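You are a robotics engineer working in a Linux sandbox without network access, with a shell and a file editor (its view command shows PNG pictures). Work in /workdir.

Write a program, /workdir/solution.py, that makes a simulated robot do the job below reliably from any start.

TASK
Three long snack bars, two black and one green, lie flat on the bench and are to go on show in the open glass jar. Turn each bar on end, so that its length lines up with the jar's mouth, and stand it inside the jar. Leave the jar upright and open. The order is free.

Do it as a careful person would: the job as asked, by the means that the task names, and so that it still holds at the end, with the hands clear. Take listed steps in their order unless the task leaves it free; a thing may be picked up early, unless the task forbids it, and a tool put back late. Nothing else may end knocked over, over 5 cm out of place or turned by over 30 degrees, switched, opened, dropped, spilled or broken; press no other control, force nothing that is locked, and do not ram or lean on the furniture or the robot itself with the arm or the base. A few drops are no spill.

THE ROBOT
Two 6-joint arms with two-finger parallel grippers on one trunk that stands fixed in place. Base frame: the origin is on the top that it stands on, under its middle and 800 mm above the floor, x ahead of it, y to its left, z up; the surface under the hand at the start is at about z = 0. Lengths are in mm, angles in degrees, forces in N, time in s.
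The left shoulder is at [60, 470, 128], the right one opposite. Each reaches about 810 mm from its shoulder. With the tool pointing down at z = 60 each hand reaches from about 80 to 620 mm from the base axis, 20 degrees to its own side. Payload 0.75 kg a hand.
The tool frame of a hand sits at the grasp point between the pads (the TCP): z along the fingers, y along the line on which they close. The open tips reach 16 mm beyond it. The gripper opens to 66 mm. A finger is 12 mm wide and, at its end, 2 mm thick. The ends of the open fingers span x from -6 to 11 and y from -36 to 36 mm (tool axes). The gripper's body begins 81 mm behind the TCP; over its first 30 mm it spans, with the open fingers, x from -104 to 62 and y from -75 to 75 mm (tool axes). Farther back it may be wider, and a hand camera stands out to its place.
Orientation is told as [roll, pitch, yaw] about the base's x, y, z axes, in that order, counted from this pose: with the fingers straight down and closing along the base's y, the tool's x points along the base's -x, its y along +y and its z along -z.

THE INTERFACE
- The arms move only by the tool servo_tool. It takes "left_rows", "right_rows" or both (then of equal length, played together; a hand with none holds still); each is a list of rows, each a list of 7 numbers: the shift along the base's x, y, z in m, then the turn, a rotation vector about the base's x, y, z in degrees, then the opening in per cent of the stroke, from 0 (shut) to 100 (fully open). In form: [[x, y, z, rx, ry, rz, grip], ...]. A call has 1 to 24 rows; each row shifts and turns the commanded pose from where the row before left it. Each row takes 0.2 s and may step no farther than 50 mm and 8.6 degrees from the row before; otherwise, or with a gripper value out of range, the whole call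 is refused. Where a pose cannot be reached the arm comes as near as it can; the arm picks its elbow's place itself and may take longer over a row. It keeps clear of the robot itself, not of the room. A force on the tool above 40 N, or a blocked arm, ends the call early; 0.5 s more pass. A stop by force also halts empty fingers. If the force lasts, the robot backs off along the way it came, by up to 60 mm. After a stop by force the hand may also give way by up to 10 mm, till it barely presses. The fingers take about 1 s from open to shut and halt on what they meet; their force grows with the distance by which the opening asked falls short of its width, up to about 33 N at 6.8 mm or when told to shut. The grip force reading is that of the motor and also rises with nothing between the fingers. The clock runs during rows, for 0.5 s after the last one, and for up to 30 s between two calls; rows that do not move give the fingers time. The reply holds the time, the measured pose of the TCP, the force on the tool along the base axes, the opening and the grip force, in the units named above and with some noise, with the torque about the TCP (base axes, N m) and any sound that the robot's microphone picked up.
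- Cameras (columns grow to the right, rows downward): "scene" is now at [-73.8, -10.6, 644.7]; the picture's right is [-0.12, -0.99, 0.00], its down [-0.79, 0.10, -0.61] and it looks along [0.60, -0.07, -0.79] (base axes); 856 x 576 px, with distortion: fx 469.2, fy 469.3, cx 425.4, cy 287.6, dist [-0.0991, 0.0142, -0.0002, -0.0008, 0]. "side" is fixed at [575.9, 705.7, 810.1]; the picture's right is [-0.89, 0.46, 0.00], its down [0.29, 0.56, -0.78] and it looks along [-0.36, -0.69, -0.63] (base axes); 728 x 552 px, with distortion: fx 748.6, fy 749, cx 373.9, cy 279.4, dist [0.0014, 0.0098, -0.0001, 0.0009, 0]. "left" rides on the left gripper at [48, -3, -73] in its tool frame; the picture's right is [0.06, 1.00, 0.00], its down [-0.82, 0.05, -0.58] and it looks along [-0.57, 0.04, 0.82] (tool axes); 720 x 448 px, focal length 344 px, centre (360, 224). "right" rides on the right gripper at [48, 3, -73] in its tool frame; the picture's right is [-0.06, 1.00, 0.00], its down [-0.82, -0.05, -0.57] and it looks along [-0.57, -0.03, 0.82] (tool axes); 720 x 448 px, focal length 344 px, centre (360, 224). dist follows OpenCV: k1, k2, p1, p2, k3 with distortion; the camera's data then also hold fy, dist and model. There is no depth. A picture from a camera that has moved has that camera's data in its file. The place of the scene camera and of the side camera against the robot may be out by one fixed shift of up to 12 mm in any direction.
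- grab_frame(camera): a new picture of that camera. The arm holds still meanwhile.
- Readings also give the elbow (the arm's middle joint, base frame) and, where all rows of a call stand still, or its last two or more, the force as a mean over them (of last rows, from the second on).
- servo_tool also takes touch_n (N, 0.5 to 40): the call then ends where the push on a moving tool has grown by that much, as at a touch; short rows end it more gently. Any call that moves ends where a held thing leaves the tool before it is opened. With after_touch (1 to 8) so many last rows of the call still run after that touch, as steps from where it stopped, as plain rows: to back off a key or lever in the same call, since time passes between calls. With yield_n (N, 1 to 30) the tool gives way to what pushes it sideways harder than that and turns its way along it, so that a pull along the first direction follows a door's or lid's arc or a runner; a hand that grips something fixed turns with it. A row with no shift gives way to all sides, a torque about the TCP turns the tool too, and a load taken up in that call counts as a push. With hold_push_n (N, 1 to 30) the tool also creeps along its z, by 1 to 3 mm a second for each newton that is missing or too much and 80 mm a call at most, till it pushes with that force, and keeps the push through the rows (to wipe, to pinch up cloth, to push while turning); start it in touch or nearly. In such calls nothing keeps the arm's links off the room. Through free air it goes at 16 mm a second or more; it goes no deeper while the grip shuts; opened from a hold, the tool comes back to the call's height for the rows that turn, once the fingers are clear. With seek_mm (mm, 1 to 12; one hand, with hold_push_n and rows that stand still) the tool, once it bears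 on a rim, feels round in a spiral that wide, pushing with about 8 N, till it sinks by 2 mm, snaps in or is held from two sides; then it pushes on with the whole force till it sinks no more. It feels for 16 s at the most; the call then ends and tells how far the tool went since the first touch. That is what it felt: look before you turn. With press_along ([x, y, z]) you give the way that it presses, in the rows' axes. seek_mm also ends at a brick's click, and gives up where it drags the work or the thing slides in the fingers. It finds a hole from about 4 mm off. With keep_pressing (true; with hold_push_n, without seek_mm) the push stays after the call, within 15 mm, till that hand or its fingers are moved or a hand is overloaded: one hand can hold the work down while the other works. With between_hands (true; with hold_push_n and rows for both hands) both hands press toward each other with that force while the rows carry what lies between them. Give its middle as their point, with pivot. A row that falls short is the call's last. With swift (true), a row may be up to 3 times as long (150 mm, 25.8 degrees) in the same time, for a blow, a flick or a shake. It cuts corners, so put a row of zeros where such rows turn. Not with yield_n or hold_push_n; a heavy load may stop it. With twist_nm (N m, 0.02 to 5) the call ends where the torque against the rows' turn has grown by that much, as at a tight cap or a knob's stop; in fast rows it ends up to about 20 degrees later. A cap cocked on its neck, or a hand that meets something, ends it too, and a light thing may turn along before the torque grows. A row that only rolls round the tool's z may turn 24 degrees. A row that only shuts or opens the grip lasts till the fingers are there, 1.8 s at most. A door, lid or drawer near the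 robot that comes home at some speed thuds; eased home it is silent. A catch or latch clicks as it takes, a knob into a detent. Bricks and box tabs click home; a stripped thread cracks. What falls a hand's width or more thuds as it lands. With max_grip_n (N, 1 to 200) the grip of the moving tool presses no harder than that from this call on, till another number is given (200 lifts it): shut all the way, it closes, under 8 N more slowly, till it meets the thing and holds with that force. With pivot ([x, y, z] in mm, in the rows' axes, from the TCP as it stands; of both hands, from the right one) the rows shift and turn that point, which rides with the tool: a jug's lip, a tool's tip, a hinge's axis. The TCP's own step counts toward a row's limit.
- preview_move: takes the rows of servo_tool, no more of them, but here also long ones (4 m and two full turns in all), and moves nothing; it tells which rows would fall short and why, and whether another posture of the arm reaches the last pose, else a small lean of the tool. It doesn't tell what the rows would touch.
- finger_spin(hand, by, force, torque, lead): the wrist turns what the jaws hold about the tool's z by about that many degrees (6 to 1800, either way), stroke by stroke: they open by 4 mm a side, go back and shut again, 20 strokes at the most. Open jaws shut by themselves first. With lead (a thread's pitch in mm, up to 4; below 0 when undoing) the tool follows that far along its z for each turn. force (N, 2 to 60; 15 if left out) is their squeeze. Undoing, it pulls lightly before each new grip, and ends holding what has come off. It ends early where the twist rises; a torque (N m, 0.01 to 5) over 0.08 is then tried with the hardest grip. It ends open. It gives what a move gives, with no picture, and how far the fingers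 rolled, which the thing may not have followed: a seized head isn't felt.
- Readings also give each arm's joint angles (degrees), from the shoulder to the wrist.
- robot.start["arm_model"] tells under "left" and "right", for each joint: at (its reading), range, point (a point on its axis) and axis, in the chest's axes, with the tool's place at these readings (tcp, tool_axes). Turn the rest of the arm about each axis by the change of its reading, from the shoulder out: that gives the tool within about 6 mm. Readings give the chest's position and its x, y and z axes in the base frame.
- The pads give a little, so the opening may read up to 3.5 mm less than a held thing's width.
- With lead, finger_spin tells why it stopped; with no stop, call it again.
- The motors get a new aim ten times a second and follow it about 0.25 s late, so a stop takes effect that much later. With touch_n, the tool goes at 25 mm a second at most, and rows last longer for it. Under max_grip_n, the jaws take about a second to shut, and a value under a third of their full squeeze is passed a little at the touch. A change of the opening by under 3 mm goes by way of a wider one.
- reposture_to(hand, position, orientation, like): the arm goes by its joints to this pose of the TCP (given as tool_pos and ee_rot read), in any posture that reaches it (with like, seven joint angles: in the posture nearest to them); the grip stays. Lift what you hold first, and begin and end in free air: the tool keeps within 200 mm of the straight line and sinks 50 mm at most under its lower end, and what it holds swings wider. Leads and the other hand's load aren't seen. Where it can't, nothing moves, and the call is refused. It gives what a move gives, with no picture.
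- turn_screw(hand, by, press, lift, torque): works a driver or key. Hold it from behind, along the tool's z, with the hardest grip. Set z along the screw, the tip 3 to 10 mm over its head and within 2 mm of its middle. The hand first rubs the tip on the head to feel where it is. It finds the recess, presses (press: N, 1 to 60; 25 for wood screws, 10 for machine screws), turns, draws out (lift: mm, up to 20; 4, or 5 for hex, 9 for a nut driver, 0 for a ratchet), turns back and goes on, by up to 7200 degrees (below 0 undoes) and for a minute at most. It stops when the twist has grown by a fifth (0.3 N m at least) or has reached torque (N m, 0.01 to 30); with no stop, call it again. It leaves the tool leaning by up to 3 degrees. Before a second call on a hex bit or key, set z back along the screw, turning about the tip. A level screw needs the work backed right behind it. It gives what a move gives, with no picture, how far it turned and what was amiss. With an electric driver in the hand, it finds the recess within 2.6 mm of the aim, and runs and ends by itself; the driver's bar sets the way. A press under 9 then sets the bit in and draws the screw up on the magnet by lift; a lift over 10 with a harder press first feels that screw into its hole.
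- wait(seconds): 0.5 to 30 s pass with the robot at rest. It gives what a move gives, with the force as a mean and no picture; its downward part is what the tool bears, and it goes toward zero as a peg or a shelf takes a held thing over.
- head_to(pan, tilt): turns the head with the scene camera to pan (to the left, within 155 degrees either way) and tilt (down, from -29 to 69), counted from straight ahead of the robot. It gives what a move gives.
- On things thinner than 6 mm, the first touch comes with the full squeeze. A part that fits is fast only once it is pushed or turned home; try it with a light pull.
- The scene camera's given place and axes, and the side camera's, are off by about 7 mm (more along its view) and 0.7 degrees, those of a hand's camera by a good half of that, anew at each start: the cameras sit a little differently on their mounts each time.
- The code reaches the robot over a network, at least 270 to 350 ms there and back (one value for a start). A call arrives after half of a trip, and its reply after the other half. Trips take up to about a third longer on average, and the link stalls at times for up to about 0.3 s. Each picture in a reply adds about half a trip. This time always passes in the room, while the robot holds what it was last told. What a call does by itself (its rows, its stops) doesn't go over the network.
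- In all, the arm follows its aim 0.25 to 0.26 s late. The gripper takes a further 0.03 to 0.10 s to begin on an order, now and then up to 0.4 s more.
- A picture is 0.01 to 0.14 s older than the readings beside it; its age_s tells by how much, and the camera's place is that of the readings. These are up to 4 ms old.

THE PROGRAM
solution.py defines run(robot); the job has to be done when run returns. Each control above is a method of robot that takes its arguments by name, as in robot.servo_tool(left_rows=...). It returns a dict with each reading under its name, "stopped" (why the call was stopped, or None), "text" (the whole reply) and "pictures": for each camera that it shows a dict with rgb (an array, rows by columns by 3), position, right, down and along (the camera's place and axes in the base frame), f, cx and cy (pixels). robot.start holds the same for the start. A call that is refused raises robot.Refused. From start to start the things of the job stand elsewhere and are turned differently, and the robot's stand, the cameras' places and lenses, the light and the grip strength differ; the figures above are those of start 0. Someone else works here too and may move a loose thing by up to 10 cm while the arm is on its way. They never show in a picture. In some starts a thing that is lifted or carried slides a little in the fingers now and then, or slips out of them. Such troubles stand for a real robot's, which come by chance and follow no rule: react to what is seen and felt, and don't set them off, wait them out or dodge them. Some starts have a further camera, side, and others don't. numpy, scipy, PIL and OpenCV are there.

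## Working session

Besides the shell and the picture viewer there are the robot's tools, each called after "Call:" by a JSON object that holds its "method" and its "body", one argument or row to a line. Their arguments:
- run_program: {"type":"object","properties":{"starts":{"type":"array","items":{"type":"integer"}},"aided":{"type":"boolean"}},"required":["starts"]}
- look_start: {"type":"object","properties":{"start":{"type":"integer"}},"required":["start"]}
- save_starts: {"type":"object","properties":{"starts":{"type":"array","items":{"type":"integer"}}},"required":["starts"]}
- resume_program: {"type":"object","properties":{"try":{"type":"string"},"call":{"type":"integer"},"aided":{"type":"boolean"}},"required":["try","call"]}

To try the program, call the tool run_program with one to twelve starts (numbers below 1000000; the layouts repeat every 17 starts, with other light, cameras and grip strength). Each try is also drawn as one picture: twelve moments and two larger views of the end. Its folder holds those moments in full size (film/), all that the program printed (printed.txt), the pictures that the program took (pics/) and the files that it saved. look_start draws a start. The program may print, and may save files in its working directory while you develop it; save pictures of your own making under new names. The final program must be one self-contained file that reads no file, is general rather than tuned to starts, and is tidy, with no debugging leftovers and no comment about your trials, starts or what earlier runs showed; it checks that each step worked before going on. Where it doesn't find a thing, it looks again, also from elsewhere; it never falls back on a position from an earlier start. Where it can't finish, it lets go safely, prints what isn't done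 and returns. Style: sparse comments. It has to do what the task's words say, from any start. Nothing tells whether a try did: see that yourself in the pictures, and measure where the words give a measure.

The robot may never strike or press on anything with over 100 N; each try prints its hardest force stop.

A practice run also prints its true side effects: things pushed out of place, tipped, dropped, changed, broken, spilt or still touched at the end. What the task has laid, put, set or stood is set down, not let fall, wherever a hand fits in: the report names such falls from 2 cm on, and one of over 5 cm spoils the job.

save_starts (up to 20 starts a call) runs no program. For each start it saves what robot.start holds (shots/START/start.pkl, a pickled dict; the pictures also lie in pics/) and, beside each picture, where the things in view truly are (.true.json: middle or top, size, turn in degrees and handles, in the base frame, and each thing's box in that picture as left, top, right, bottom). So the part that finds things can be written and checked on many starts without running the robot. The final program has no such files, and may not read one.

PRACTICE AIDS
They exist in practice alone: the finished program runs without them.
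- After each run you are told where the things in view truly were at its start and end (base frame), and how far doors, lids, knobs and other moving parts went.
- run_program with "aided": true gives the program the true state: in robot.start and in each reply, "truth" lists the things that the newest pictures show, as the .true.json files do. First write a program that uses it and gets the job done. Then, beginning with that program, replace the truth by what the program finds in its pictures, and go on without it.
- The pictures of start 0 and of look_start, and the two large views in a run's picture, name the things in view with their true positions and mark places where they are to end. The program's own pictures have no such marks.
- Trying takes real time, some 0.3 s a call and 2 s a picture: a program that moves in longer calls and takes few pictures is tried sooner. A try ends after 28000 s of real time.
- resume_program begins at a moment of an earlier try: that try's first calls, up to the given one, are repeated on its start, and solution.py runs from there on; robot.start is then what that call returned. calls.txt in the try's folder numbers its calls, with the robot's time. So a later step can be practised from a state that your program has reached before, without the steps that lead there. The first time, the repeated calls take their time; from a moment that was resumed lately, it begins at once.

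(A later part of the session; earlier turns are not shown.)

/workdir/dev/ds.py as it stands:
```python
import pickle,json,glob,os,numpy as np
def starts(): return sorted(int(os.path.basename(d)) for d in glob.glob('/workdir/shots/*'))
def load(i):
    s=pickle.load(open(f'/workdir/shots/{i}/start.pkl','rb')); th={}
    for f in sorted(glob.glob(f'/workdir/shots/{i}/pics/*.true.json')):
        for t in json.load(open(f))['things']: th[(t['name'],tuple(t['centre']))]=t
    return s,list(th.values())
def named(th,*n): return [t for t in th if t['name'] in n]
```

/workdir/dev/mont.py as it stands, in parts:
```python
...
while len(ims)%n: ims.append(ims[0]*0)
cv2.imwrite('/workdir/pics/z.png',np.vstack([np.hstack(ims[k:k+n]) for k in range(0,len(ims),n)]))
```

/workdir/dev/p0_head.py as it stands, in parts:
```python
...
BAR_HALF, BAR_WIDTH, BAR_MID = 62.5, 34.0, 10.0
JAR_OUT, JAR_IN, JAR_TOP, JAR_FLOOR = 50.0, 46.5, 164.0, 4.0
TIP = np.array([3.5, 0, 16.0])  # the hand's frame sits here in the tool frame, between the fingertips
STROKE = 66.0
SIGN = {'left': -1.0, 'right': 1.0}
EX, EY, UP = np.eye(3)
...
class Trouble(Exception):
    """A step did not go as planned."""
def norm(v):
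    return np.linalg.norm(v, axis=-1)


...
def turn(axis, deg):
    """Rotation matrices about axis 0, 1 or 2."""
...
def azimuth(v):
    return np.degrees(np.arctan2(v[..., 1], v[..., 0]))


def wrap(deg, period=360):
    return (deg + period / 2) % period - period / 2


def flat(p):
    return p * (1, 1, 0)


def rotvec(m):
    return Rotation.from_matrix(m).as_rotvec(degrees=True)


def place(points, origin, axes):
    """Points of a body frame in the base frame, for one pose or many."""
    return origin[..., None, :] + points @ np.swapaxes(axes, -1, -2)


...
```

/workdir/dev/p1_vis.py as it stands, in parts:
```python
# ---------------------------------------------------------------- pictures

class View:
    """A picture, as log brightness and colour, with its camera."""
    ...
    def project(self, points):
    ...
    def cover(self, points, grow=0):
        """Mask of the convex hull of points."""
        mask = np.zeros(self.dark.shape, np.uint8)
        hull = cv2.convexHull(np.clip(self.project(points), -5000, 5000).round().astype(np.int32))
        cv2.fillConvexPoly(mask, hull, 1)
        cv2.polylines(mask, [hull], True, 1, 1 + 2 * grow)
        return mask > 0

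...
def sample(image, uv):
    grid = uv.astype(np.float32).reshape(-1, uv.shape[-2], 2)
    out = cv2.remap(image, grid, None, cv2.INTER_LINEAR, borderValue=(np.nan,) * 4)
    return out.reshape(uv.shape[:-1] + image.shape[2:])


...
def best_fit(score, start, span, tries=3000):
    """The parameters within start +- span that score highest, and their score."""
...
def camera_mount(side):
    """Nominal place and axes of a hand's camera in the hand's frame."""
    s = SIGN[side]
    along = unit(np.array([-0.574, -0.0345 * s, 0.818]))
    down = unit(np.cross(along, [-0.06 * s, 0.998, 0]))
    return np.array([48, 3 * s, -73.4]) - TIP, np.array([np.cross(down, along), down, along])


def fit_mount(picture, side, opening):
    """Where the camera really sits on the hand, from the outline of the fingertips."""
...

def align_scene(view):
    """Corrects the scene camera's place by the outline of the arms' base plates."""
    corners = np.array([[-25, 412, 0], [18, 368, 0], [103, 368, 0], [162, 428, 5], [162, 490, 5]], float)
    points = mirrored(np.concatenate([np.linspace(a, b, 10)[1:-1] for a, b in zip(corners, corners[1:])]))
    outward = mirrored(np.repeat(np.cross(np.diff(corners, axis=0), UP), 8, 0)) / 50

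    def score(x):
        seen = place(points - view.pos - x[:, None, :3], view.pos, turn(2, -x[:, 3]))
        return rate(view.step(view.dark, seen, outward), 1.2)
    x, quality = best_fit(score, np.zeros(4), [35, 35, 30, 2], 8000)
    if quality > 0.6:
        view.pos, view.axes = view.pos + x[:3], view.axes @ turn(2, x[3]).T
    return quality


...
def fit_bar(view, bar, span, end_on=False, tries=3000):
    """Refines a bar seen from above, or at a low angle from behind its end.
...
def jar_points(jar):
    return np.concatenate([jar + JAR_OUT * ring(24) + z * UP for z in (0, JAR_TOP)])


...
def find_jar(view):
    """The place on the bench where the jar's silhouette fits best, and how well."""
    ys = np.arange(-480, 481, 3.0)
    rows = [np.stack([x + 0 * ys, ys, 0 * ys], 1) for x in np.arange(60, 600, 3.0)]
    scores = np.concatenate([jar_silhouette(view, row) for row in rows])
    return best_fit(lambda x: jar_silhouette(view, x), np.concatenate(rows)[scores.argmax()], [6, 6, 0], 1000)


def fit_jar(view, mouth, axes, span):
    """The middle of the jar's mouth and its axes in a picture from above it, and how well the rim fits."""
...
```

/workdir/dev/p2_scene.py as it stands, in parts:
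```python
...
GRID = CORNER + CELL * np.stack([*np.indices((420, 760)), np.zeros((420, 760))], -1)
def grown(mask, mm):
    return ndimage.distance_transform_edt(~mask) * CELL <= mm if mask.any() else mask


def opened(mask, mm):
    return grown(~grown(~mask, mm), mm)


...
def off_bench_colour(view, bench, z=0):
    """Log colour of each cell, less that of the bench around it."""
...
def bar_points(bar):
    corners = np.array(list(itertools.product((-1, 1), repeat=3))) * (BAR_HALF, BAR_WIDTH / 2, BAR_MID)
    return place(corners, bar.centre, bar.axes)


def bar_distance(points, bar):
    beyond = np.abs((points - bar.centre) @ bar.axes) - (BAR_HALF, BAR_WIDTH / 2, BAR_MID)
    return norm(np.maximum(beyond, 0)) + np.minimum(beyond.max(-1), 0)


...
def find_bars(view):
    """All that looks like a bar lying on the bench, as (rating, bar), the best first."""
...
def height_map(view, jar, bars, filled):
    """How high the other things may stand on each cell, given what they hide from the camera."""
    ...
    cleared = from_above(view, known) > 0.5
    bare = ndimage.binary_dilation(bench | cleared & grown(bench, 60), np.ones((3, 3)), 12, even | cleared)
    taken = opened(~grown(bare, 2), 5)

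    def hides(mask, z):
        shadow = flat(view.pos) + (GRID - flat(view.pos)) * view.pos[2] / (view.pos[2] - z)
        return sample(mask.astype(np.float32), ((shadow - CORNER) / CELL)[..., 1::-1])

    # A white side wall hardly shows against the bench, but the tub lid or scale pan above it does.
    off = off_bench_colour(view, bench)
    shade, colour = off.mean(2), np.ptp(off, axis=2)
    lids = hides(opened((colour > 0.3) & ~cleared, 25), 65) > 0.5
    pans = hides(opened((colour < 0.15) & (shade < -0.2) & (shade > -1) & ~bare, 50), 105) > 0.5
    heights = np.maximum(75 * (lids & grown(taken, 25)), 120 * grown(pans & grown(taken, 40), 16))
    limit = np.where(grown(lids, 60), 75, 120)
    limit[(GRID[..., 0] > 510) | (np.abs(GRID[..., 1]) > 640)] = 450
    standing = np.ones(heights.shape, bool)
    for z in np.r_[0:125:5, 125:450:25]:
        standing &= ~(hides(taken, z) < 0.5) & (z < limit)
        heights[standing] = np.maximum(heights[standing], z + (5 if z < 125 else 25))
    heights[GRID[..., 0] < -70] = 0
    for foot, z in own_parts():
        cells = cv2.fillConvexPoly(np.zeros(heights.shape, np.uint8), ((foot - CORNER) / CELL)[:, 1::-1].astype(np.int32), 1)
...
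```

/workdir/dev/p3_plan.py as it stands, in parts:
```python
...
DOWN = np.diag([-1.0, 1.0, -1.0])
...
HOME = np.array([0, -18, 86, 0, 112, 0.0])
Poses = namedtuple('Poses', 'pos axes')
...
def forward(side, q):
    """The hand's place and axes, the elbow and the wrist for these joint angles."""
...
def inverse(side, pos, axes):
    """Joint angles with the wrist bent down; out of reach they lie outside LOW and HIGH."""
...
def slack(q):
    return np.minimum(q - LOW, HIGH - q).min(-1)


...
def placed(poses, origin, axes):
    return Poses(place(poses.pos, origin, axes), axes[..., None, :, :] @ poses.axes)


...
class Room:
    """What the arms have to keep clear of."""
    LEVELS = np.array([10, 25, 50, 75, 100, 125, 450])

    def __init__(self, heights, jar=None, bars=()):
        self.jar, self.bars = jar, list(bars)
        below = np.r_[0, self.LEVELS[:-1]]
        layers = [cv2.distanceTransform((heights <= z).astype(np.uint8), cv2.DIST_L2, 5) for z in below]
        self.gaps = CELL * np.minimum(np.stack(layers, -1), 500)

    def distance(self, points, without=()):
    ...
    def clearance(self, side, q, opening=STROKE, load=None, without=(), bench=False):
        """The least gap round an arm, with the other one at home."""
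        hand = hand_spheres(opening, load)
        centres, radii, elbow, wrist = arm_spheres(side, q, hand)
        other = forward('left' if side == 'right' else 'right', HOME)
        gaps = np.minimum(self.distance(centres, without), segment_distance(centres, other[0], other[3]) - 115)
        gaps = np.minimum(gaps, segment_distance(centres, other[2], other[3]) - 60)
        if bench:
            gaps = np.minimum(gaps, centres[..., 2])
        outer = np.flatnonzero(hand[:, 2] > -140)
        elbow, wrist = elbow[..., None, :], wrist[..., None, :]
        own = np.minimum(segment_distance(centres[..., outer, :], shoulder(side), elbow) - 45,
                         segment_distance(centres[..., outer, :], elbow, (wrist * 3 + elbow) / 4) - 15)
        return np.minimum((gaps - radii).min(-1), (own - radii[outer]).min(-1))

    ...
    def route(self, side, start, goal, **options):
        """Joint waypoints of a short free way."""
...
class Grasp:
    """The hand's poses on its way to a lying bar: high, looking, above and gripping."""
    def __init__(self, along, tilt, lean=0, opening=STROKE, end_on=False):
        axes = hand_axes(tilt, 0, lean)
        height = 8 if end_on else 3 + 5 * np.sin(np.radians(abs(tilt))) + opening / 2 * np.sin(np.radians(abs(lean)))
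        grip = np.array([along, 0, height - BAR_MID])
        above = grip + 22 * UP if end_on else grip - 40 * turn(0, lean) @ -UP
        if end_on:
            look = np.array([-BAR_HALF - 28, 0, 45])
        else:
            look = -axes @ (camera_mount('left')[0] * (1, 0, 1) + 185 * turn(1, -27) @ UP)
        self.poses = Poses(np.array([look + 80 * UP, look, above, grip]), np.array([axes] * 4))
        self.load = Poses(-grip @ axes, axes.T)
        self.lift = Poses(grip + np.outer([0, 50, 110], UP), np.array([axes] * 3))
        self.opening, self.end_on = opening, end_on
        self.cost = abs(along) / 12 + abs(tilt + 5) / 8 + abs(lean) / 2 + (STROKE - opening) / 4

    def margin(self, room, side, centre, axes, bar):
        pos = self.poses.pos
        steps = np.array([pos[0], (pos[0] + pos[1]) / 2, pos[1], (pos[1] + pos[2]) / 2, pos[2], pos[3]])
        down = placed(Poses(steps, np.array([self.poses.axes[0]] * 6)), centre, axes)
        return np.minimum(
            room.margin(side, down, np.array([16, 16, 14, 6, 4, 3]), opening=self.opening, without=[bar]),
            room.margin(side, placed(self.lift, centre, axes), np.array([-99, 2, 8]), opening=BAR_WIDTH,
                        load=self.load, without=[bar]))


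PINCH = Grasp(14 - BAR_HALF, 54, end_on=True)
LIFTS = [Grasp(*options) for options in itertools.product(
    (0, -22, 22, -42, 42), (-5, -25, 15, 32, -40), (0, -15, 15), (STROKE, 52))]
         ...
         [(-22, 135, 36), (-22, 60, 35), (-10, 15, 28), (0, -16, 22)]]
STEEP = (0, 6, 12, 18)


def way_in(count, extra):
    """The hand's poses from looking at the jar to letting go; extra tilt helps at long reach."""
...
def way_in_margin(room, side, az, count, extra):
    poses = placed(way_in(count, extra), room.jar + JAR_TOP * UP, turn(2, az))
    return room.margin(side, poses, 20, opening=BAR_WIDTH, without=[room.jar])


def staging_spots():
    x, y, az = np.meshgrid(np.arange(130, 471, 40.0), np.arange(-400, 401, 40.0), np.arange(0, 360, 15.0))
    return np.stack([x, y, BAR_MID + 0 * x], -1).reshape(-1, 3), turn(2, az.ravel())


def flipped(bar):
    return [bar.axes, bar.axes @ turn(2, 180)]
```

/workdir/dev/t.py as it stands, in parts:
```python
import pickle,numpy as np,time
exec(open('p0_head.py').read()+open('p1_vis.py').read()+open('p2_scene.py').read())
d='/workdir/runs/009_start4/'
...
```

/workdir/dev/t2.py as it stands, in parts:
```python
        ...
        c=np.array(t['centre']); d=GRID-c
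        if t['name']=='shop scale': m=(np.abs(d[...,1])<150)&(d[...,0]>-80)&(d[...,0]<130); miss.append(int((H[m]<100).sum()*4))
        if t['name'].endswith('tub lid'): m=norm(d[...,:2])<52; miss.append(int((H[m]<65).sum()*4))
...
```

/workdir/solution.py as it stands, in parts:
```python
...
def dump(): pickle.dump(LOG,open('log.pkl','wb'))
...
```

```bash
cd /workdir/dev; cat > p4_job.py <<'E'
# ---------------------------------------------------------------- moving

class Arm:
    """One arm, moved and read in the frame between its fingertips."""

    def __init__(self, robot, side):
        self.robot, self.side = robot, side
        self.mount, self.mount_quality = camera_mount(side)[0], 0.55
        self.grasp = self.colour = None
        self.read(robot.start)
        self.opening = min(self.width, STROKE)

    def read(self, reply):
        self.axes = Rotation.from_euler('xyz', reply[f'{self.side}_ee_rot'], degrees=True).as_matrix() @ DOWN
        self.pos = reply[f'{self.side}_tool_pos'] + self.axes @ TIP
        self.joints = np.delete(reply[f'{self.side}_joint angles'], 2)
        self.width = reply[f'{self.side}_gripper_width']

    def holds(self):
        return self.opening == 0 and abs(self.width - BAR_WIDTH) < 6

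    def send(self, steps, **options):
        rows = [[*map(float, step), 100 * self.opening / STROKE] for step in steps]
        for i in range(0, len(rows), 24):
            reply = self.robot.servo_tool(**{f'{self.side}_rows': rows[i:i + 24]}, **options)
            self.read(reply)
            if reply['stopped']:
                if 'touch_n' in options and self.holds():
                    return
                raise Trouble(f"the {self.side} arm stopped: {reply['stopped']}")

    def follow(self, pos, axes, step, **options):
        """Goes from the measured pose through closely spaced poses, step mm a row at the most."""
        tcp = pos - axes @ TIP
        turns = norm(rotvec(axes[1:] @ np.swapaxes(axes[:-1], 1, 2)))
        done = np.r_[0, np.cumsum(np.maximum(norm(np.diff(tcp, axis=0)) / step, turns / min(step / 3, 6.5)))]
        marks = np.searchsorted(done, np.linspace(0, done[-1], int(done[-1]) + 2)[1:-1])
        tcp = np.vstack([self.pos - self.axes @ TIP, tcp[marks], tcp[-1]])
        axes = np.concatenate([[self.axes], axes[marks], axes[-1:]])
        self.send(np.hstack([np.diff(tcp, axis=0) / 1000, rotvec(axes[1:] @ np.swapaxes(axes[:-1], 1, 2))]), **options)

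    def go(self, pos, axes=None, step=25, **options):
        t = np.linspace(0, 1, 400)[:, None]
        spin = np.zeros(3) if axes is None else rotvec(axes @ self.axes.T)
        self.follow(self.pos + t * (pos - self.pos),
                    Rotation.from_rotvec(t * spin, degrees=True).as_matrix() @ self.axes, step, **options)

    def settle(self, pos, axes, within, step=12):
        """Goes to a pose and takes up what the soft joints leave over."""
        for _ in range(4):
            self.go(pos, axes, step)
            if norm(pos - self.pos) < within and norm(rotvec(axes @ self.axes.T)) < 2.5:
                return
        if norm(pos - self.pos) > within + 6:
            raise Trouble(f'the {self.side} arm does not get where it should')

    def travel(self, room, goal):
        load = self.grasp and self.grasp.load
        way = room.route(self.side, self.joints, goal, opening=self.width, load=load)
        q = np.concatenate([np.linspace(a, b, 400) for a, b in zip(way, way[1:])])
        self.follow(*forward(self.side, q)[:2], 36)

    def grip(self, opening):
        self.opening = opening
        self.send([np.zeros(6)], max_grip_n=18)

    def look(self):
        picture = self.robot.grab_frame(camera=self.side)['pictures'][self.side]
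        if self.width > 60:
            mount, quality = fit_mount(picture, self.side, self.width)
            if quality > self.mount_quality:
                self.mount, self.mount_quality = mount, quality
        return View(picture, self.pos + self.axes @ self.mount, camera_mount(self.side)[1] @ self.axes.T)


# ---------------------------------------------------------------- the job

class Job:
    def __init__(self, robot):
        self.robot = robot
        self.arms = {side: Arm(robot, side) for side in SIGN}
        self.room = Room(np.where((GRID[..., 0] > 520) | (np.abs(GRID[..., 1]) > 640), 450, 170))
        self.heights = self.stack = None
        self.scene_fix = np.zeros(4)
        self.inside = []

    def park(self):
        for arm in self.arms.values():
            if arm.pos[2] < 110:
                arm.go(arm.pos + (130 - arm.pos[2]) * UP)
            if np.abs(arm.joints - HOME).max() > 12:
                arm.travel(self.room, HOME)

    def scene(self, pan, tilt):
        if (pan, tilt) != getattr(self, 'head', None):
            self.robot.head_to(pan=pan, tilt=tilt)
            self.head = pan, tilt
        view = View(self.robot.grab_frame(camera='scene')['pictures']['scene'])
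        fix, quality = fit_scene_camera(view)
        if quality > 0.6:
            self.scene_fix = fix
        view.pos, view.axes = view.pos + self.scene_fix[:3], view.axes @ turn(2, self.scene_fix[3]).T
        return view

    def survey(self):
        """Finds the jar, the bars on the bench and the room that is left round them."""
        view = self.scene(0, 62)
        jar, quality = find_jar(view)
        if quality < 0.45:
            raise Trouble('the jar is not to be seen')
        glassy = view.cover(jar_points(jar), 3)
        bars = []
        for rating, bar in find_bars(view):
            behind = sample(glassy.astype(np.float32), view.project(bar_points(bar))).mean()
            if rating > 0.7 and not (self.inside and behind > 0.7):
                bars.append(bar)
        heights = height_map(view, jar, bars, bool(self.inside))
        if self.heights is None:
            self.heights = heights
        self.room = Room(np.maximum(heights, self.heights), jar, bars)

    def entries(self):
        """For each arm and each direction of the stack: what it costs to go in so, and the extra tilt."""
        count = min(len(self.inside), 2)
        costs = {}
        for side in SIGN:
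            margin = np.array([np.min([way_in_margin(self.room, side, AZIMUTHS, k, extra) for k in range(count, 3)], 0)
                               for extra in STEEP])
            cost = np.where(margin > 0, np.array(STEEP)[:, None] / 3 + np.maximum(12 - margin, 0) / 2, np.inf)
            if self.inside:
                cost += (wrap(AZIMUTHS - self.stack) / 5) ** 2
            costs[side] = cost.min(0), np.take(STEEP, cost.argmin(0))
        return costs

    def choose(self):
        """The next bar, the arm that is to stand it, and the bar's axes for a pinch where it lies, if any."""
        room, entries = self.room, self.entries()
        pinches, cost = {}, np.zeros((len(room.bars), 2, len(AZIMUTHS)))
        for (i, bar), (j, side) in itertools.product(enumerate(room.bars), enumerate(SIGN)):
            margin, axes = max(((float(PINCH.margin(room, side, bar.centre, axes, bar)), axes) for axes in flipped(bar)),
                               key=lambda option: option[0])
            pinches[i, j] = axes if margin > 0 else None
            cost[i, j] = entries[side][0] + (max(8 - margin, 0) if margin > 0 else 20)
        k = cost.min(1).sum(0).argmin()
        if not self.inside:
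            self.stack = AZIMUTHS[k]
            cost += (wrap(AZIMUTHS - self.stack) / 5) ** 2
        cost = cost.min(2)
        order = sorted(np.ndindex(cost.shape), key=lambda ij: cost[ij])
        return [(room.bars[i], list(SIGN)[j], pinches[i, j]) for i, j in order if np.isfinite(cost[i, j])]

    def take(self, arm, bar, grasp):
        """Looks at a bar from close by, grips it and lifts it."""
        high, look = (Poses(*pose) for pose in list(zip(*placed(grasp.poses, bar.centre, bar.axes)))[:2])
        arm.grip(STROKE)
        arm.travel(self.room, inverse(arm.side, *high))
        arm.settle(*look, 8, 20)
        seen, quality = fit_bar(arm.look(), bar, [22, 22, 18, *((7, 7) if grasp.end_on else (4, 4)), 10], grasp.end_on, 12000)
        if quality < 0.6 or norm(seen.centre - bar.centre) > 24:
            raise Trouble(f'the {bar.colour} bar is not where it was')
        if not grasp.end_on:
            seen = seen._replace(axes=turn(2, azimuth(seen.axes[:, 0])))
        if grasp.opening < STROKE:
            arm.grip(grasp.opening)
        pos, axes = placed(grasp.poses, seen.centre, seen.axes)
        arm.settle(pos[2], axes[2], 4)
        if grasp.end_on:
            closer, quality = fit_bar(arm.look(), seen, [8, 8, 6, 4, 4, 5], True, 6000)
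            if quality < 0.5:
                raise Trouble(f'the {bar.colour} bar is not where it was')
            pos = placed(grasp.poses, closer.centre, closer.axes).pos
        arm.settle(pos[3], axes[3], 2.5, 8)
        arm.grip(0)
        if not arm.holds():
            raise Trouble(f'the fingers missed the {bar.colour} bar')
        arm.grasp, arm.colour = grasp, bar.colour
        self.room.bars = [other for other in self.room.bars if other.centre is not bar.centre]
        arm.go(arm.pos + 110 * UP, step=20)

    def lay(self, arm, grasp, centre, axes):
        """Sets the held bar down flat."""
        pos, axes = placed(grasp.poses, centre, axes)
        arm.travel(self.room, inverse(arm.side, pos[3] + 110 * UP, axes[3]))
        arm.settle(pos[3] + 14 * UP, axes[3], 5, 20)
        arm.go(pos[3] - 6 * UP, axes[3], 2, touch_n=6)
        arm.grip(56)
        arm.grasp = None
        arm.go(arm.pos + 120 * UP)

    def spots_for(self, side, bar):
        """Free places from which this arm can pinch a bar, and how good they are."""
        centres, axes = staging_spots()
        body = place(np.outer(np.linspace(-55, 55, 5), EX), centres, axes)
        gap = self.room.distance(body, [bar]).min(-1) - 40
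        centres, axes, gap = centres[gap > 0], axes[gap > 0], gap[gap > 0]
        margin = np.minimum(np.minimum(PINCH.margin(self.room, side, centres, axes, bar), gap), 25)
        good = margin > min(8, margin.max(initial=0) / 2)
        return centres[good], axes[good], margin[good]

    def best_spot(self, side, grasp, spots, bar, start, start_axes):
        centres, axes, merit = spots
        centres, axes, merit = np.tile(centres, (2, 1)), np.concatenate([axes, axes @ turn(2, 180)]), np.tile(merit, 2)
        if not len(centres):
            return None
        margin = grasp.margin(self.room, side, centres, axes, bar)
        spin = np.abs(wrap(azimuth(axes[..., 0]) - azimuth(start_axes[:, 0])))
        merit = np.where(margin > 2, merit + np.minimum(margin, 15) - norm(centres - start) / 25 - spin / 30, -np.inf)
        k = merit.argmax()
        return (merit[k], centres[k], axes[k]) if np.isfinite(merit[k]) else None

    def plan_shift(self, bar, to_side):
        """How to move a bar to where an arm can pinch it: the arm, its grasp and the bar's axes and goal."""
        spots = self.spots_for(to_side, bar)
        plans = []
        for side in SIGN:
            grasps = []
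            for grasp, axes in itertools.product(LIFTS, flipped(bar)):
                margin = float(grasp.margin(self.room, side, bar.centre, axes, bar))
                if margin > 0:
                    grasps.append((1.5 * min(margin, 12) - grasp.cost, grasp, axes))
            for merit, grasp, axes in sorted(grasps, key=lambda g: -g[0])[:4]:
                spot = self.best_spot(side, grasp.level(), spots, bar, bar.centre, axes)
                if spot:
                    plans.append((merit + spot[0], side, grasp, axes, spot[1:]))
        return max(plans, key=lambda plan: plan[0])[1:] if plans else None

    def stand(self, arm):
        """Lowers the pinched bar into the jar and lets go."""
        cost, extra = self.entries()[arm.side]
        k = (cost + (wrap(AZIMUTHS - self.stack) / 5) ** 2).argmin()
        if not np.isfinite(cost[k]):
            raise Trouble(f'the {arm.side} arm cannot reach into the jar')
        way = way_in(min(len(self.inside), 2), extra[k])
        mouth, axes = self.room.jar + JAR_TOP * UP, turn(2, AZIMUTHS[k])
        pos, hand = placed(way, mouth, axes)
        arm.travel(self.room, inverse(arm.side, pos[0], hand[0]))
        arm.settle(pos[0], hand[0], 10, 20)
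        mouth, axes, quality = fit_jar(arm.look(), mouth, axes, [24, 24, 22])
        if quality < 0.35:
            raise Trouble('the jar is not where it was')
        for i, within in ((1, 4), (2, 4), (3, 2.5), (4, 2.5)):
            pos, hand = placed(way, mouth, axes)
            arm.settle(pos[i], hand[i], within, 20 if i == 1 else 10)
            if i < 4:
                closer, _, quality = fit_jar(arm.look(), mouth, axes, [8, 8, 8])
                if quality < 0.25:
                    raise Trouble('the jar is not where it was')
                mouth = closer
        arm.grip(BAR_WIDTH + 7)
        self.inside.append(arm.colour)
        arm.grasp = None
        arm.look()
        arm.go(pos[3], hand[3], 10)
        arm.go(pos[1], hand[1])
        arm.look()

    def step(self):
        for bar, side, axes in self.choose():
            if axes is not None:
                self.take(self.arms[side], bar._replace(axes=axes), PINCH)
                return self.stand(self.arms[side])
            plan = self.plan_shift(bar, side)
            if plan:
                side, grasp, axes, spot = plan
                self.take(self.arms[side], bar._replace(axes=axes), grasp)
                return self.lay(self.arms[side], grasp.level(), *spot)
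        raise Trouble('no way was found to take a bar')

    def work(self):
        for _ in range(12):
            try:
                self.park()
                self.survey()
                held = [arm for arm in self.arms.values() if arm.holds()]
                for arm in self.arms.values():
                    if not arm.holds():
                        arm.grasp = None
                if held and held[0].grasp is PINCH:
                    self.stand(held[0])
                elif not self.room.bars:
                    return
                else:
                    self.step()
            except Trouble as trouble:
                print(trouble)


def run(robot):
    Job(robot).work()
E
python - <<'E'
s=open('p3_plan.py').read()
s=s.replace("above = grip + 22 * UP if end_on else grip - 40 * turn(0, lean) @ -UP","above = grip + (22 if end_on else 38) * turn(0, lean) @ UP")
s=s.replace("self.opening, self.end_on = opening, end_on\n","self.along, self.tilt, self.opening, self.end_on = along, tilt, opening, end_on\n")
s=s.replace('''    def margin(self, room, side, centre''','''    def level(self):
        """The same hold without a lean, as the bar sits once it is lifted."""
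        return Grasp(self.along, self.tilt, 0, 56, self.end_on)

    def margin(self, room, side, centre''')
s=s.replace("STEEP = (0, 6, 12, 18)","STEEP = (0, 6, 12, 18)\nAZIMUTHS = np.arange(0, 360, 10.0)")
s=s.replace("turn(1, -27) @ UP","turn(1, -27) @ UP")
open('p3_plan.py','w').write(s)
s=open('p1_vis.py').read()
s=s.replace('''def align_scene(view):
    """Corrects the scene camera's place by the outline of the arms' base plates."""''','''def fit_scene_camera(view):
    """The shift and yaw that make the arms' base plates fall on their outline in the picture."""''')
s=s.replace('''    x, quality = best_fit(score, np.zeros(4), [35, 35, 30, 2], 8000)
    if quality > 0.6:
        view.pos, view.axes = view.pos + x[:3], view.axes @ turn(2, x[3]).T
    return quality
''','''    return best_fit(score, np.zeros(4), [35, 35, 30, 2], 8000)
''')
open('p1_vis.py','w').write(s)
E
cat > build.sh <<'E'
cd /workdir/dev; cat p0_head.py p1_vis.py p2_scene.py p3_plan.py p4_job.py > main.py
if [ "$1" = final ]; then cp main.py ../solution.py; else cat main.py spy.py $2 > ../solution.py; fi
E
cat > spy.py <<'E'


# ================= development only
import builtins, pickle, time, traceback
LOG = []
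_out = open('out.txt', 'w')
np.set_printoptions(suppress=True, precision=1, linewidth=200)
_print = builtins.print
def say(*a): _print(f'[{len(CALLS)}]', *a, file=_out, flush=True)
def print(*a): say('PRINT', *a); _print(*a)
CALLS = []
STATE = {}
def things(r): return [t for t in r.get('truth', []) if t['name'] in ('sesame bar', 'pea stick pack', 'glass storage jar')]
def brief(r): return [(t['name'][:3], [round(v) for v in t['centre']], round(t['yaw'] + 90) % 180, t.get('tilt')) for t in things(r)]
class Spy:
    def __init__(s, rb): s.rb = rb; s.start = rb.start; s.Refused = rb.Refused; s.n = 0
    def __getattr__(s, name):
        def f(**kw):
            r = getattr(s.rb, name)(**kw)
            slim = {k: v for k, v in r.items() if k not in ('pictures', 'text')}
            slim['pictures'] = {c: {k: v for k, v in p.items() if k != 'rgb'} for c, p in r.get('pictures', {}).items()}
            CALLS.append((name, kw, slim))
            for c, p in r.get('pictures', {}).items():
                cv2.imwrite(f'my_{len(CALLS):03d}_{c}.png', p['rgb'][:, :, ::-1]); STATE['pic'] = len(CALLS); STATE['r'] = r
            if r.get('stopped'): say('STOP', r['stopped'])
            return r
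        return f
def spy(obj, name, after=None, before=None):
    get = (lambda: obj[name]) if isinstance(obj, dict) else (lambda: getattr(obj, name))
    f = get()
    def g(*a, **k):
        if before: before(*a, **k)
        r = f(*a, **k)
        if after: after(r, *a, **k)
        return r
    if isinstance(obj, dict): obj[name] = g
    else: setattr(obj, name, g)
def _bar(r, view, bar, span, end_on=False, tries=0):
    if tries == 1000: return
    b, q = r; LOG.append(('bar', STATE['pic'], view.pos, view.axes, tuple(bar), tuple(b), q, end_on))
    say('  fit_bar', (b.centre - bar.centre) @ bar.axes, rotvec(bar.axes.T @ b.axes), round(q, 2))
def _jar(r, view, mouth, axes, span):
    LOG.append(('jar', STATE['pic'], view.pos, view.axes, mouth, axes, r))
    say('  fit_jar', (r[0] - mouth) @ axes, rotvec(axes.T @ r[1]), round(r[2], 2), injar(axes))
def injar(axes):
    T = things(STATE['r']); J = [t for t in T if t['name'].startswith('gl')]
    if not J: return ''
    J = flat(np.array(J[0]['centre'])); az = azimuth(axes[:, 0]); A = turn(2, az); STATE['axes'] = axes
    return [(((np.array(t['centre']) - J) @ A).round().astype(int).tolist(), round(wrap(t['yaw'] + 90 - az, 180)), t['tilt']) for t in T if not t['name'].startswith('gl') and norm(flat(t['centre'] - J)) < 100 and t['centre'][2] > 25]
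def _survey(r, job):
    say('SURVEY', job.room.jar, [(b.colour, b.centre[:2], round(float(azimuth(b.axes[:, 0])) % 180)) for b in job.room.bars], 'inside', job.inside)
    if 'truth' in STATE['r']: say('  truth', brief(STATE['r']), injar(STATE['axes']) if 'axes' in STATE else '')
    LOG.append(('survey', STATE['pic'], job.room.jar, [tuple(b) for b in job.room.bars], job.heights.astype('f2'), job.scene_fix))
def _settle(r, arm, pos, axes, within, step=0):
    F = CALLS[-1][2][arm.side + '_force']
    if norm(arm.pos - pos) > within or norm(np.array(F)) > 22: say('  settle', arm.pos - pos, rotvec(arm.axes @ axes.T), F)
def _grip(r, arm, opening):
    if opening < 50: say('  grip', opening, arm.width, arm.pos, CALLS[-1][2][arm.side + '_force'])
G = globals()
spy(G, 'fit_bar', _bar); spy(G, 'fit_jar', _jar); spy(Job, 'survey', _survey); spy(Arm, 'settle', _settle); spy(Arm, 'grip', _grip)
spy(G, 'find_jar', lambda r, v: say('  find_jar', r[0], round(r[1], 2)))
spy(G, 'find_bars', lambda r, v: say('  find_bars', [(round(float(q), 2), b.colour[0], b.centre[:2].round().tolist()) for q, b in r if q > .55]))
spy(Job, 'take', before=lambda job, arm, bar, g: say('TAKE', arm.side, bar.colour, bar.centre[:2], round(float(azimuth(bar.axes[:, 0]))), g.along, g.tilt, g.opening))
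spy(Job, 'lay', before=lambda job, arm, g, c, a: say('LAY', c, round(float(azimuth(a[:, 0])))))
spy(Job, 'stand', before=lambda job, arm: say('STAND', arm.side, job.stack))
_run = run
def run(robot):
    t = time.time()
    try: _run(Spy(robot))
    except Exception: say(traceback.format_exc()); raise
    finally:
        say('END real', round(time.time() - t), 'sim', [c[2]['time_s'] for c in CALLS if 'time_s' in c[2]][-1:])
        pickle.dump((CALLS, LOG), open('log.pkl', 'wb'))
E
sh build.sh; wc -l t2.log; ls maps.pkl; awk '{print}' t2.log | cut -c1-90 | tail -22
```

```text
24 t2.log
2 0.68 [0, 0, 7444] [0.99, 0.98, 0.93, 0.43, 0.39]
3 0.73 [0, 0, 4520] [0.95, 0.94, 0.92, 0.49, 0.43]
4 0.85 [0, 0, 6428] [1.0, 0.97, 0.94, 0.44, 0.43]
5 0.82 [0, 0, 5280] [0.99, 0.98, 0.9, 0.54, 0.42]
7 0.64 [0, 0, 1400, 0] [0.95, 0.93, 0.91, 0.54, 0.44]
8 0.76 [0, 0, 2688, 0] [0.98, 0.98, 0.94, 0.57, 0.41]
5000 0.8 [0, 0, 8224] [0.98, 0.97, 0.91, 0.4, 0.38]
5003 0.82 [0, 0, 7824] [0.98, 0.98, 0.92, 0.45, 0.4]
5004 0.81 [0, 0, 8352] [0.99, 0.93, 0.89, 0.55, 0.44]
5006 0.84 [0, 0, 0, 2592] [0.97, 0.97, 0.93, 0.59, 0.41]
5007 0.72 [0, 0, 0, 284] [0.99, 0.98, 0.95, 0.43, 0.38]
5008 0.69 [0, 8436] [0.97, 0.88, 0.86, 0.46, 0.45]
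5012 0.7 [0, 3832, 0] [0.98, 0.93, 0.89, 0.42, 0.4]
5016 0.88 [0, 380] [0.97, 0.85, 0.85, 0.55, 0.43]
5021 0.85 [0, 0, 7492] [0.99, 0.94, 0.89, 0.57, 0.46]
5022 0.82 [0, 0, 1636, 0] [0.96, 0.94, 0.92, 0.41, 0.41]
5023 0.91 [0, 0, 0] [0.99, 0.98, 0.96, 0.66, 0.6]
5025 0.84 [0, 8436, 0, 0] [0.98, 0.88, 0.87, 0.54, 0.5]
5028 0.62 [0, 0, 80, 208] [0.99, 0.97, 0.96, 0.54, 0.47]
5032 0.61 [0, 0, 7292] [1.0, 0.99, 0.94, 0.43, 0.37]
5033 0.88 [0, 220, 4728, 0] [0.98, 0.86, 0.84, 0.54, 0.45]
5037 0.77 [0, 0, 7388] [0.99, 0.99, 0.92, 0.42, 0.39]ls: cannot access 'maps.pkl': No such file or directory
```

```bash
cd /workdir/dev; for i in $(seq 110); do [ -f maps.pkl ] && break; sleep 5; done; tail -8 t2.log | cut -c1-90; cat > t.py <<'E'
from ds import *
exec(open('main.py').read())
M=pickle.load(open('maps.pkl','rb')); ims=[]
for i in [0,4,5008,5025,5012,5033]:
    s,th=load(i); v=View(s['pictures']['scene']); x,q=fit_scene_camera(v); v.pos,v.axes=v.pos+x[:3],v.axes@turn(2,x[3]).T; H=M[i][2].astype(float)
    top=np.clip(np.exp(np.nan_to_num(sample(v.rgb,v.project(GRID))))-8,0,255).astype('u1')[:,:,::-1]
    col=cv2.applyColorMap(np.clip(H*1.7,0,255).astype('u1'),cv2.COLORMAP_JET)
    im=np.where(H[...,None]>0,top*.55+col*.45,top).astype('u1')[::-1,::-1].copy()
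    for t in th:
        if t['name'] in('shop scale','lid','green tub lid','purple tub lid'):
            c=(np.array(t['centre'])-CORNER)/CELL; p=(int(759-c[1]),int(419-c[0]))
            if t['name']=='shop scale': cv2.rectangle(im,(p[0]-80,p[1]-90),(p[0]+80,p[1]+90),(255,255,255),1)
            else: cv2.circle(im,p,int(t['size'][0]/4),(255,255,255),1)
    cv2.putText(im,str(i),(5,410),0,1,(0,0,255),2); ims.append(cv2.resize(im,None,fx=.7,fy=.7,interpolation=cv2.INTER_AREA))
cv2.imwrite('/workdir/pics/z.png',np.vstack([np.hstack(ims[k:k+3]) for k in range(0,len(ims),3)]))
E
python t.py
```

```text
5025 0.84 [0, 8436, 0, 0] [0.98, 0.88, 0.87, 0.54, 0.5]
5028 0.62 [0, 0, 80, 208] [0.99, 0.97, 0.96, 0.54, 0.47]
5032 0.61 [0, 0, 7292] [1.0, 0.99, 0.94, 0.43, 0.37]
5033 0.88 [0, 220, 4728, 0] [0.98, 0.86, 0.84, 0.54, 0.45]
5037 0.77 [0, 0, 7388] [0.99, 0.99, 0.92, 0.42, 0.39]
5049 0.73 [0, 0, 7456] [1.0, 0.99, 0.95, 0.56, 0.46]
5050 0.81 [348, 8048, 0, 0] [0.97, 0.84, 0.83, 0.58, 0.46]
5055 0.83 [0, 0, 7900] [1.0, 0.91, 0.91, 0.49, 0.46]
```

View /workdir/pics/z.png

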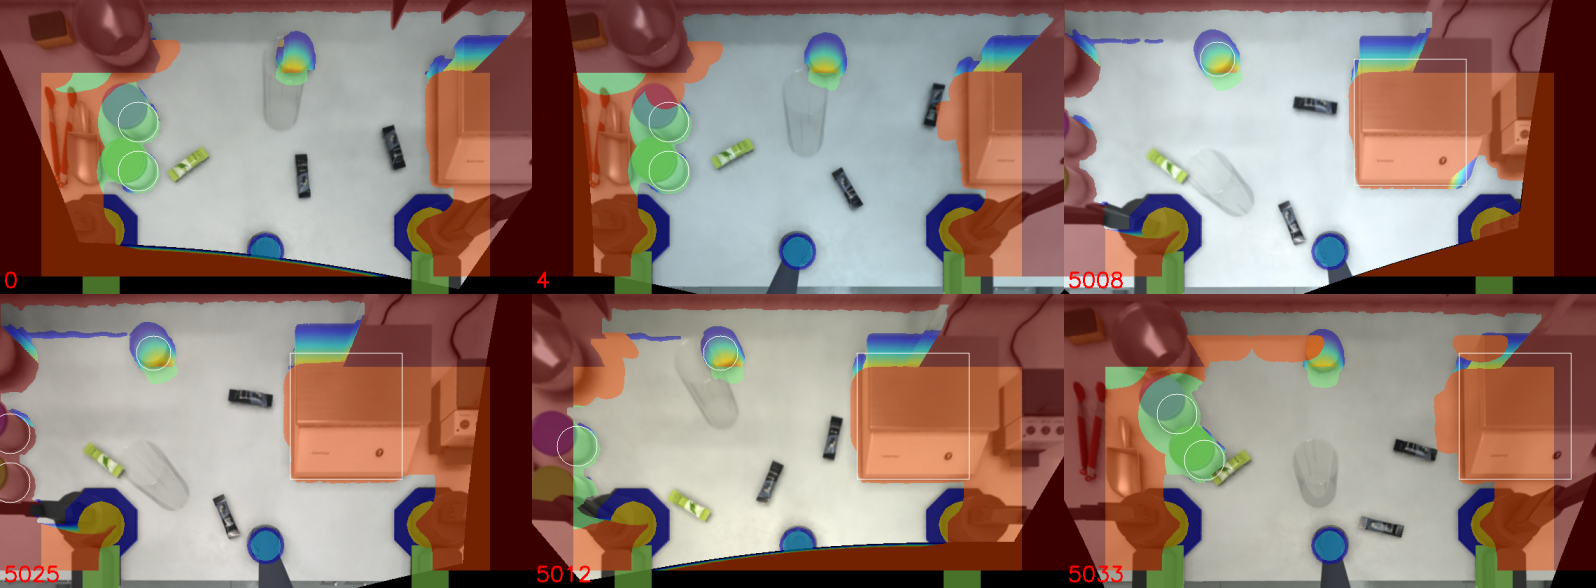

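```bash
cd /workdir/dev; python - <<'E'
s=open('p2_scene.py').read()
a=s.index("    # A white side wall"); b=s.index("    limit = np.where(grown(lids")
s=s[:a]+'''    # A tub's white wall hardly shows against the bench, but the coloured lid above it does.
    lids = hides(opened((np.ptp(off_bench_colour(view, bench), axis=2) > 0.3) & ~cleared, 25), 65) > 0.5
    heights = 75.0 * (lids & grown(taken, 20))
'''+s[b:]
open('p2_scene.py','w').write(s)
E
sh build.sh; cat > t2.py <<'E'
from ds import *
exec(open('main.py').read())
M=pickle.load(open('maps.pkl','rb')); out={}
for i in starts():
    s,th=load(i); v=View(s['pictures']['scene']); x,qa=fit_scene_camera(v)
    if qa>.6: v.pos,v.axes=v.pos+x[:3],v.axes@turn(2,x[3]).T
    j=M[i][0]; bars=[Bar(b[0],b[1],turn(2,b[2])) for b in M[i][1]]
    H=height_map(v,j,bars,False); out[i]=(j,M[i][1],H.astype('f2'),qa); miss={}
    for t in th:
        c=np.array(t['centre']); d=GRID-c
        if t['name']=='shop scale': m=(np.abs(d[...,1])<145)&(d[...,0]>-80)&(d[...,0]<110); miss['scale']=int((H[m]<95).sum()*4)
        if t['name'] in('green tub lid','purple tub lid') and c[1]<560: m=norm(d[...,:2])<52; miss[t['name'][:5]]=int((H[m]<65).sum()*4)
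    if qa>.6 and max([0,*miss.values()])>50: print(i,round(qa,2),miss)
pickle.dump(out,open('maps2.pkl','wb'))
E
time python -u t2.py
```

```text
1 0.83 {'purpl': 0, 'green': 712}
15 0.85 {'scale': 92, 'purpl': 0, 'green': 0}
5013 0.72 {'purpl': 0, 'green': 0, 'scale': 120}
5016 0.88 {'purpl': 0, 'green': 644}
5023 0.91 {'purpl': 0, 'green': 0, 'scale': 76}
5030 0.69 {'purpl': 0, 'green': 0, 'scale': 68}
5033 0.88 {'purpl': 0, 'green': 436, 'scale': 0}
5050 0.81 {'green': 616, 'purpl': 0, 'scale': 0}
real	3m33.371s
user	3m17.678s
sys	0m20.584s
```

```bash
cd /workdir/dev; cat > fake.py <<'E'
from ds import *
import time,sys
exec(open('main.py').read())
np.set_printoptions(suppress=True,precision=0)
M=pickle.load(open('maps2.pkl','rb'))
class Fake:
    Refused=RuntimeError
    def __init__(s,i,bars=None,jar=None):
        s.start=load(i)[0]; s.r={k:v for k,v in s.start.items() if k!='pictures'}
        s.jar=M[i][0] if jar is None else jar; s.H=M[i][2].astype(float); s.bars=[Bar(b[0],b[1],turn(2,b[2])) for b in M[i][1]] if bars is None else bars; s.held=None; s.rows=0; s.log=[]; s.ins=0
    def servo_tool(s,max_grip_n=None,touch_n=None,**kw):
        (k,rows),=kw.items(); side=k[:-5]; assert 1<=len(rows)<=24
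        p=np.array(s.r[side+'_tool_pos'],float); R=Rotation.from_euler('xyz',s.r[side+'_ee_rot'],degrees=True).as_matrix()@DOWN
        for row in rows:
            row=np.array(row); assert norm(row[:3])<=.05 and norm(row[3:6])<=8.6,row; s.rows+=1
            p=p+row[:3]*1000; R=Rotation.from_rotvec(row[3:6],degrees=True).as_matrix()@R; q=inverse(side,p+R@TIP,R)
            if slack(q)<-3: s.log.append(f'LIMIT{q}')
        tip=p+R@TIP; w=row[6]*.66
        if w==0:
            if s.held is None:
                b=min(s.bars,key=lambda b:bar_distance(tip,b)); s.bars=[x for x in s.bars if x is not b]; s.held=(b.colour,(b.centre-tip)@R,R.T@b.axes)
            w=33.3
        elif s.held is not None:
            c=tip+R@s.held[1]; A=R@s.held[2]
            if c[2]<40: s.bars.append(Bar(s.held[0],flat(c)+10*UP,turn(2,azimuth(A[:,0]))))
            else: s.ins+=1
            s.held=None
        s.r.update({side+'_tool_pos':p,side+'_ee_rot':Rotation.from_matrix(R@DOWN).as_euler('xyz',degrees=True),side+'_joint angles':np.insert(q,2,0),side+'_gripper_width':w,'stopped':None})
        return s.r
def survey(job):
    f=job.robot; job.room=Room(f.H,f.jar,f.bars)
Job.survey=survey; Arm.look=lambda a:None
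fit_bar=lambda v,b,*a,**k:(b,1); fit_jar=lambda v,m,a,s:(m,a,1)
def spy(name,fn):
    f=getattr(Job,name)
    def g(job,*a): job.robot.log.append(fn(job,*a)); return f(job,*a)
    setattr(Job,name,g)
spy('take',lambda j,a,b,g:f'{a.side[0]}:{b.colour[0]}'+('' if g.end_on else f'({g.along},{g.tilt},{g.opening:.0f})'))
spy('lay',lambda j,a,g,c,A:f'>{c[:2]}@{azimuth(A[:,0]):.0f}')
spy('stand',lambda j,a:f'S{j.stack:.0f}')
def go(f,i):
    global print
    t=time.time(); import builtins
    print=lambda *a: f.log.append('!'+str(a[0]))
    run(f); print=builtins.print
    print(i,'OK' if f.ins==3 else 'FAIL',f.rows,round(time.time()-t),' '.join(f.log[:16]),flush=True)
if __name__=='__main__':
    for i in map(int,sys.argv[1:]): go(Fake(i),i)
E
python fake.py $(seq 0 16)
```

```text
0 FAIL 0 1 !no free way for the right arm !no free way for the right arm !no free way for the right arm !no free way for the right arm !no free way for the right arm !no free way for the right arm !no free way for the right arm !no free way for the right arm !no free way for the right arm !no free way for the right arm !no free way for the right arm !no free way for the right arm
1 FAIL 0 1 !no free way for the right arm !no free way for the right arm !no free way for the right arm !no free way for the right arm !no free way for the right arm !no free way for the right arm !no free way for the right arm !no free way for the right arm !no free way for the right arm !no free way for the right arm !no free way for the right arm !no free way for the right arm
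2 FAIL 0 1 !no free way for the right arm !no free way for the right arm !no free way for the right arm !no free way for the right arm !no free way for the right arm !no free way for the right arm !no free way for the right arm !no free way for the right arm !no free way for the right arm !no free way for the right arm !no free way for the right arm !no free way for the right arm
3 FAIL 0 1 !no free way for the right arm !no free way for the right arm !no free way for the right arm !no free way for the right arm !no free way for the right arm !no free way for the right arm !no free way for the right arm !no free way for the right arm !no free way for the right arm !no free way for the right arm !no free way for the right arm !no free way for the right arm
4 FAIL 0 1 !no free way for the right arm !no free way for the right arm !no free way for the right arm !no free way for the right arm !no free way for the right arm !no free way for the right arm !no free way for the right arm !no free way for the right arm !no free way for the right arm !no free way for the right arm !no free way for the right arm !no free way for the right arm
5 FAIL 0 1 !no free way for the right arm !no free way for the right arm !no free way for the right arm !no free way for the right arm !no free way for the right arm !no free way for the right arm !no free way for the right arm !no free way for the right arm !no free way for the right arm !no free way for the right arm !no free way for the right arm !no free way for the right arm
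6 FAIL 0 1 !no free way for the right arm !no free way for the right arm !no free way for the right arm !no free way for the right arm !no free way for the right arm !no free way for the right arm !no free way for the right arm !no free way for the right arm !no free way for the right arm !no free way for the right arm !no free way for the right arm !no free way for the right arm
7 FAIL 0 1 !no free way for the right arm !no free way for the right arm !no free way for the right arm !no free way for the right arm !no free way for the right arm !no free way for the right arm !no free way for the right arm !no free way for the right arm !no free way for the right arm !no free way for the right arm !no free way for the right arm !no free way for the right arm
8 FAIL 0 1 !no free way for the right arm !no free way for the right arm !no free way for the right arm !no free way for the right arm !no free way for the right arm !no free way for the right arm !no free way for the right arm !no free way for the right arm !no free way for the right arm !no free way for the right arm !no free way for the right arm !no free way for the right arm
9 FAIL 0 1 !no free way for the right arm !no free way for the right arm !no free way for the right arm !no free way for the right arm !no free way for the right arm !no free way for the right arm !no free way for the right arm !no free way for the right arm !no free way for the right arm !no free way for the right arm !no free way for the right arm !no free way for the right arm
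10 FAIL 0 1 !no free way for the left arm !no free way for the left arm !no free way for the left arm !no free way for the left arm !no free way for the left arm !no free way for the left arm !no free way for the left arm !no free way for the left arm !no free way for the left arm !no free way for the left arm !no free way for the left arm !no free way for the left arm
11 FAIL 0 1 !no free way for the right arm !no free way for the right arm !no free way for the right arm !no free way for the right arm !no free way for the right arm !no free way for the right arm !no free way for the right arm !no free way for the right arm !no free way for the right arm !no free way for the right arm !no free way for the right arm !no free way for the right arm
12 FAIL 0 1 !no free way for the right arm !no free way for the right arm !no free way for the right arm !no free way for the right arm !no free way for the right arm !no free way for the right arm !no free way for the right arm !no free way for the right arm !no free way for the right arm !no free way for the right arm !no free way for the right arm !no free way for the right arm
13 OK 615 8 r:g S0 r:b(0,-5,66) >[250. -40.]@-150 r:b S0 r:b(0,-40,66) >[370.   0.]@180 r:b S0
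14 FAIL 0 1 !no free way for the left arm !no free way for the left arm !no free way for the left arm !no free way for the left arm !no free way for the left arm !no free way for the left arm !no free way for the left arm !no free way for the left arm !no free way for the left arm !no free way for the left arm !no free way for the left arm !no free way for the left arm
15 FAIL 0 1 !no free way for the right arm !no free way for the right arm !no free way for the right arm !no free way for the right arm !no free way for the right arm !no free way for the right arm !no free way for the right arm !no free way for the right arm !no free way for the right arm !no free way for the right arm !no free way for the right arm !no free way for the right arm
16 FAIL 0 1 !no free way for the left arm !no free way for the left arm !no free way for the left arm !no free way for the left arm !no free way for the left arm !no free way for the left arm !no free way for the left arm !no free way for the left arm !no free way for the left arm !no free way for the left arm !no free way for the left arm !no free way for the left arm
```

```bash
cd /workdir/dev; python - <<'E'
s=open('p3_plan.py').read()
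s=s.replace("[10, 25, 50, 75, 100, 125, 450]","[10, 25, 50, 75, 100, 125, 170, 450]").replace("(own - radii[outer]).min(-1))","3 * (own - radii[outer]).min(-1))")
open('p3_plan.py','w').write(s)
E
sed -i "s/' '.join(f.log\[:16\])/' '.join(f.log)[:230]/" fake.py; sh build.sh; python fake.py $(seq 0 16)
```

```text
0 OK 602 15 r:b(0,-5,66) >[ 210. -120.]@-45 r:b S0 r:b(0,-5,66) >[ 370. -280.]@-45 r:b S0 l:g(0,-5,66) >[130. 160.]@-60 r:g S0
1 FAIL 317 44 l:b S220 r:b(0,-5,66) >[ 290. -120.]@75 l:b S220 !no way was found to take a bar !no way was found to take a bar !no way was found to take a bar !no way was found to take a bar !no way was found to take a bar !no way was found to 
2 OK 567 13 r:b S10 r:b(0,-5,66) >[ 370. -280.]@135 r:b S10 l:g(0,-5,66) >[130. 160.]@-60 r:g S10
3 OK 483 5 r:g S0 r:b S0 r:b(0,-25,66) >[ 450. -360.]@150 r:b S0
4 OK 468 5 r:b S0 r:b S0 l:g(-22,-5,66) >[170. -40.]@-60 r:g S0
5 OK 486 8 LIMIT[ 56.  15.  41.   1. 122.  54.] l:g S220 r:b(0,-5,66) >[330. -80.]@75 l:b S220 r:b(0,-5,66) >[330. -80.]@75 l:b S220
6 OK 469 5 r:b S10 r:b S10 l:g(-22,-5,66) >[370.  40.]@-90 r:g S10
7 OK 459 7 r:b S0 r:g S0 r:b(0,-5,66) >[ 330. -200.]@-15 r:b S0
8 OK 544 10 r:b S0 r:b(0,-5,66) >[ 130. -240.]@-30 r:b S0 l:g(0,-5,66) >[250.   0.]@30 r:g S0
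9 OK 473 5 r:b S0 r:b S0 l:g(0,-5,66) >[330.  40.]@-75 r:g S0
10 OK 485 8 l:b S250 l:g(0,-5,66) >[410. 400.]@60 l:g S250 l:b(0,-5,66) >[170.  80.]@30 l:b S250
11 OK 652 13 r:b(0,-25,66) >[ 450. -400.]@150 r:b S0 r:b(0,-5,66) >[ 290. -280.]@-30 r:b S0 l:g(0,-5,66) >[290.  40.]@-150 r:g S0
12 OK 393 2 r:g S0 r:b S0 r:b S0
13 OK 615 7 r:g S0 r:b(0,-5,66) >[250. -40.]@-150 r:b S0 r:b(0,-40,66) >[370.   0.]@180 r:b S0
14 OK 494 4 l:b S0 l:b S0 l:g(0,-25,66) >[290. 120.]@165 l:g S0
15 OK 460 6 r:b S0 r:b S0 l:g(0,-5,66) >[290.   0.]@-60 r:g S0
16 OK 447 5 l:b S270 l:g S270 l:b(0,-5,66) >[410. 120.]@-165 l:b S270
```

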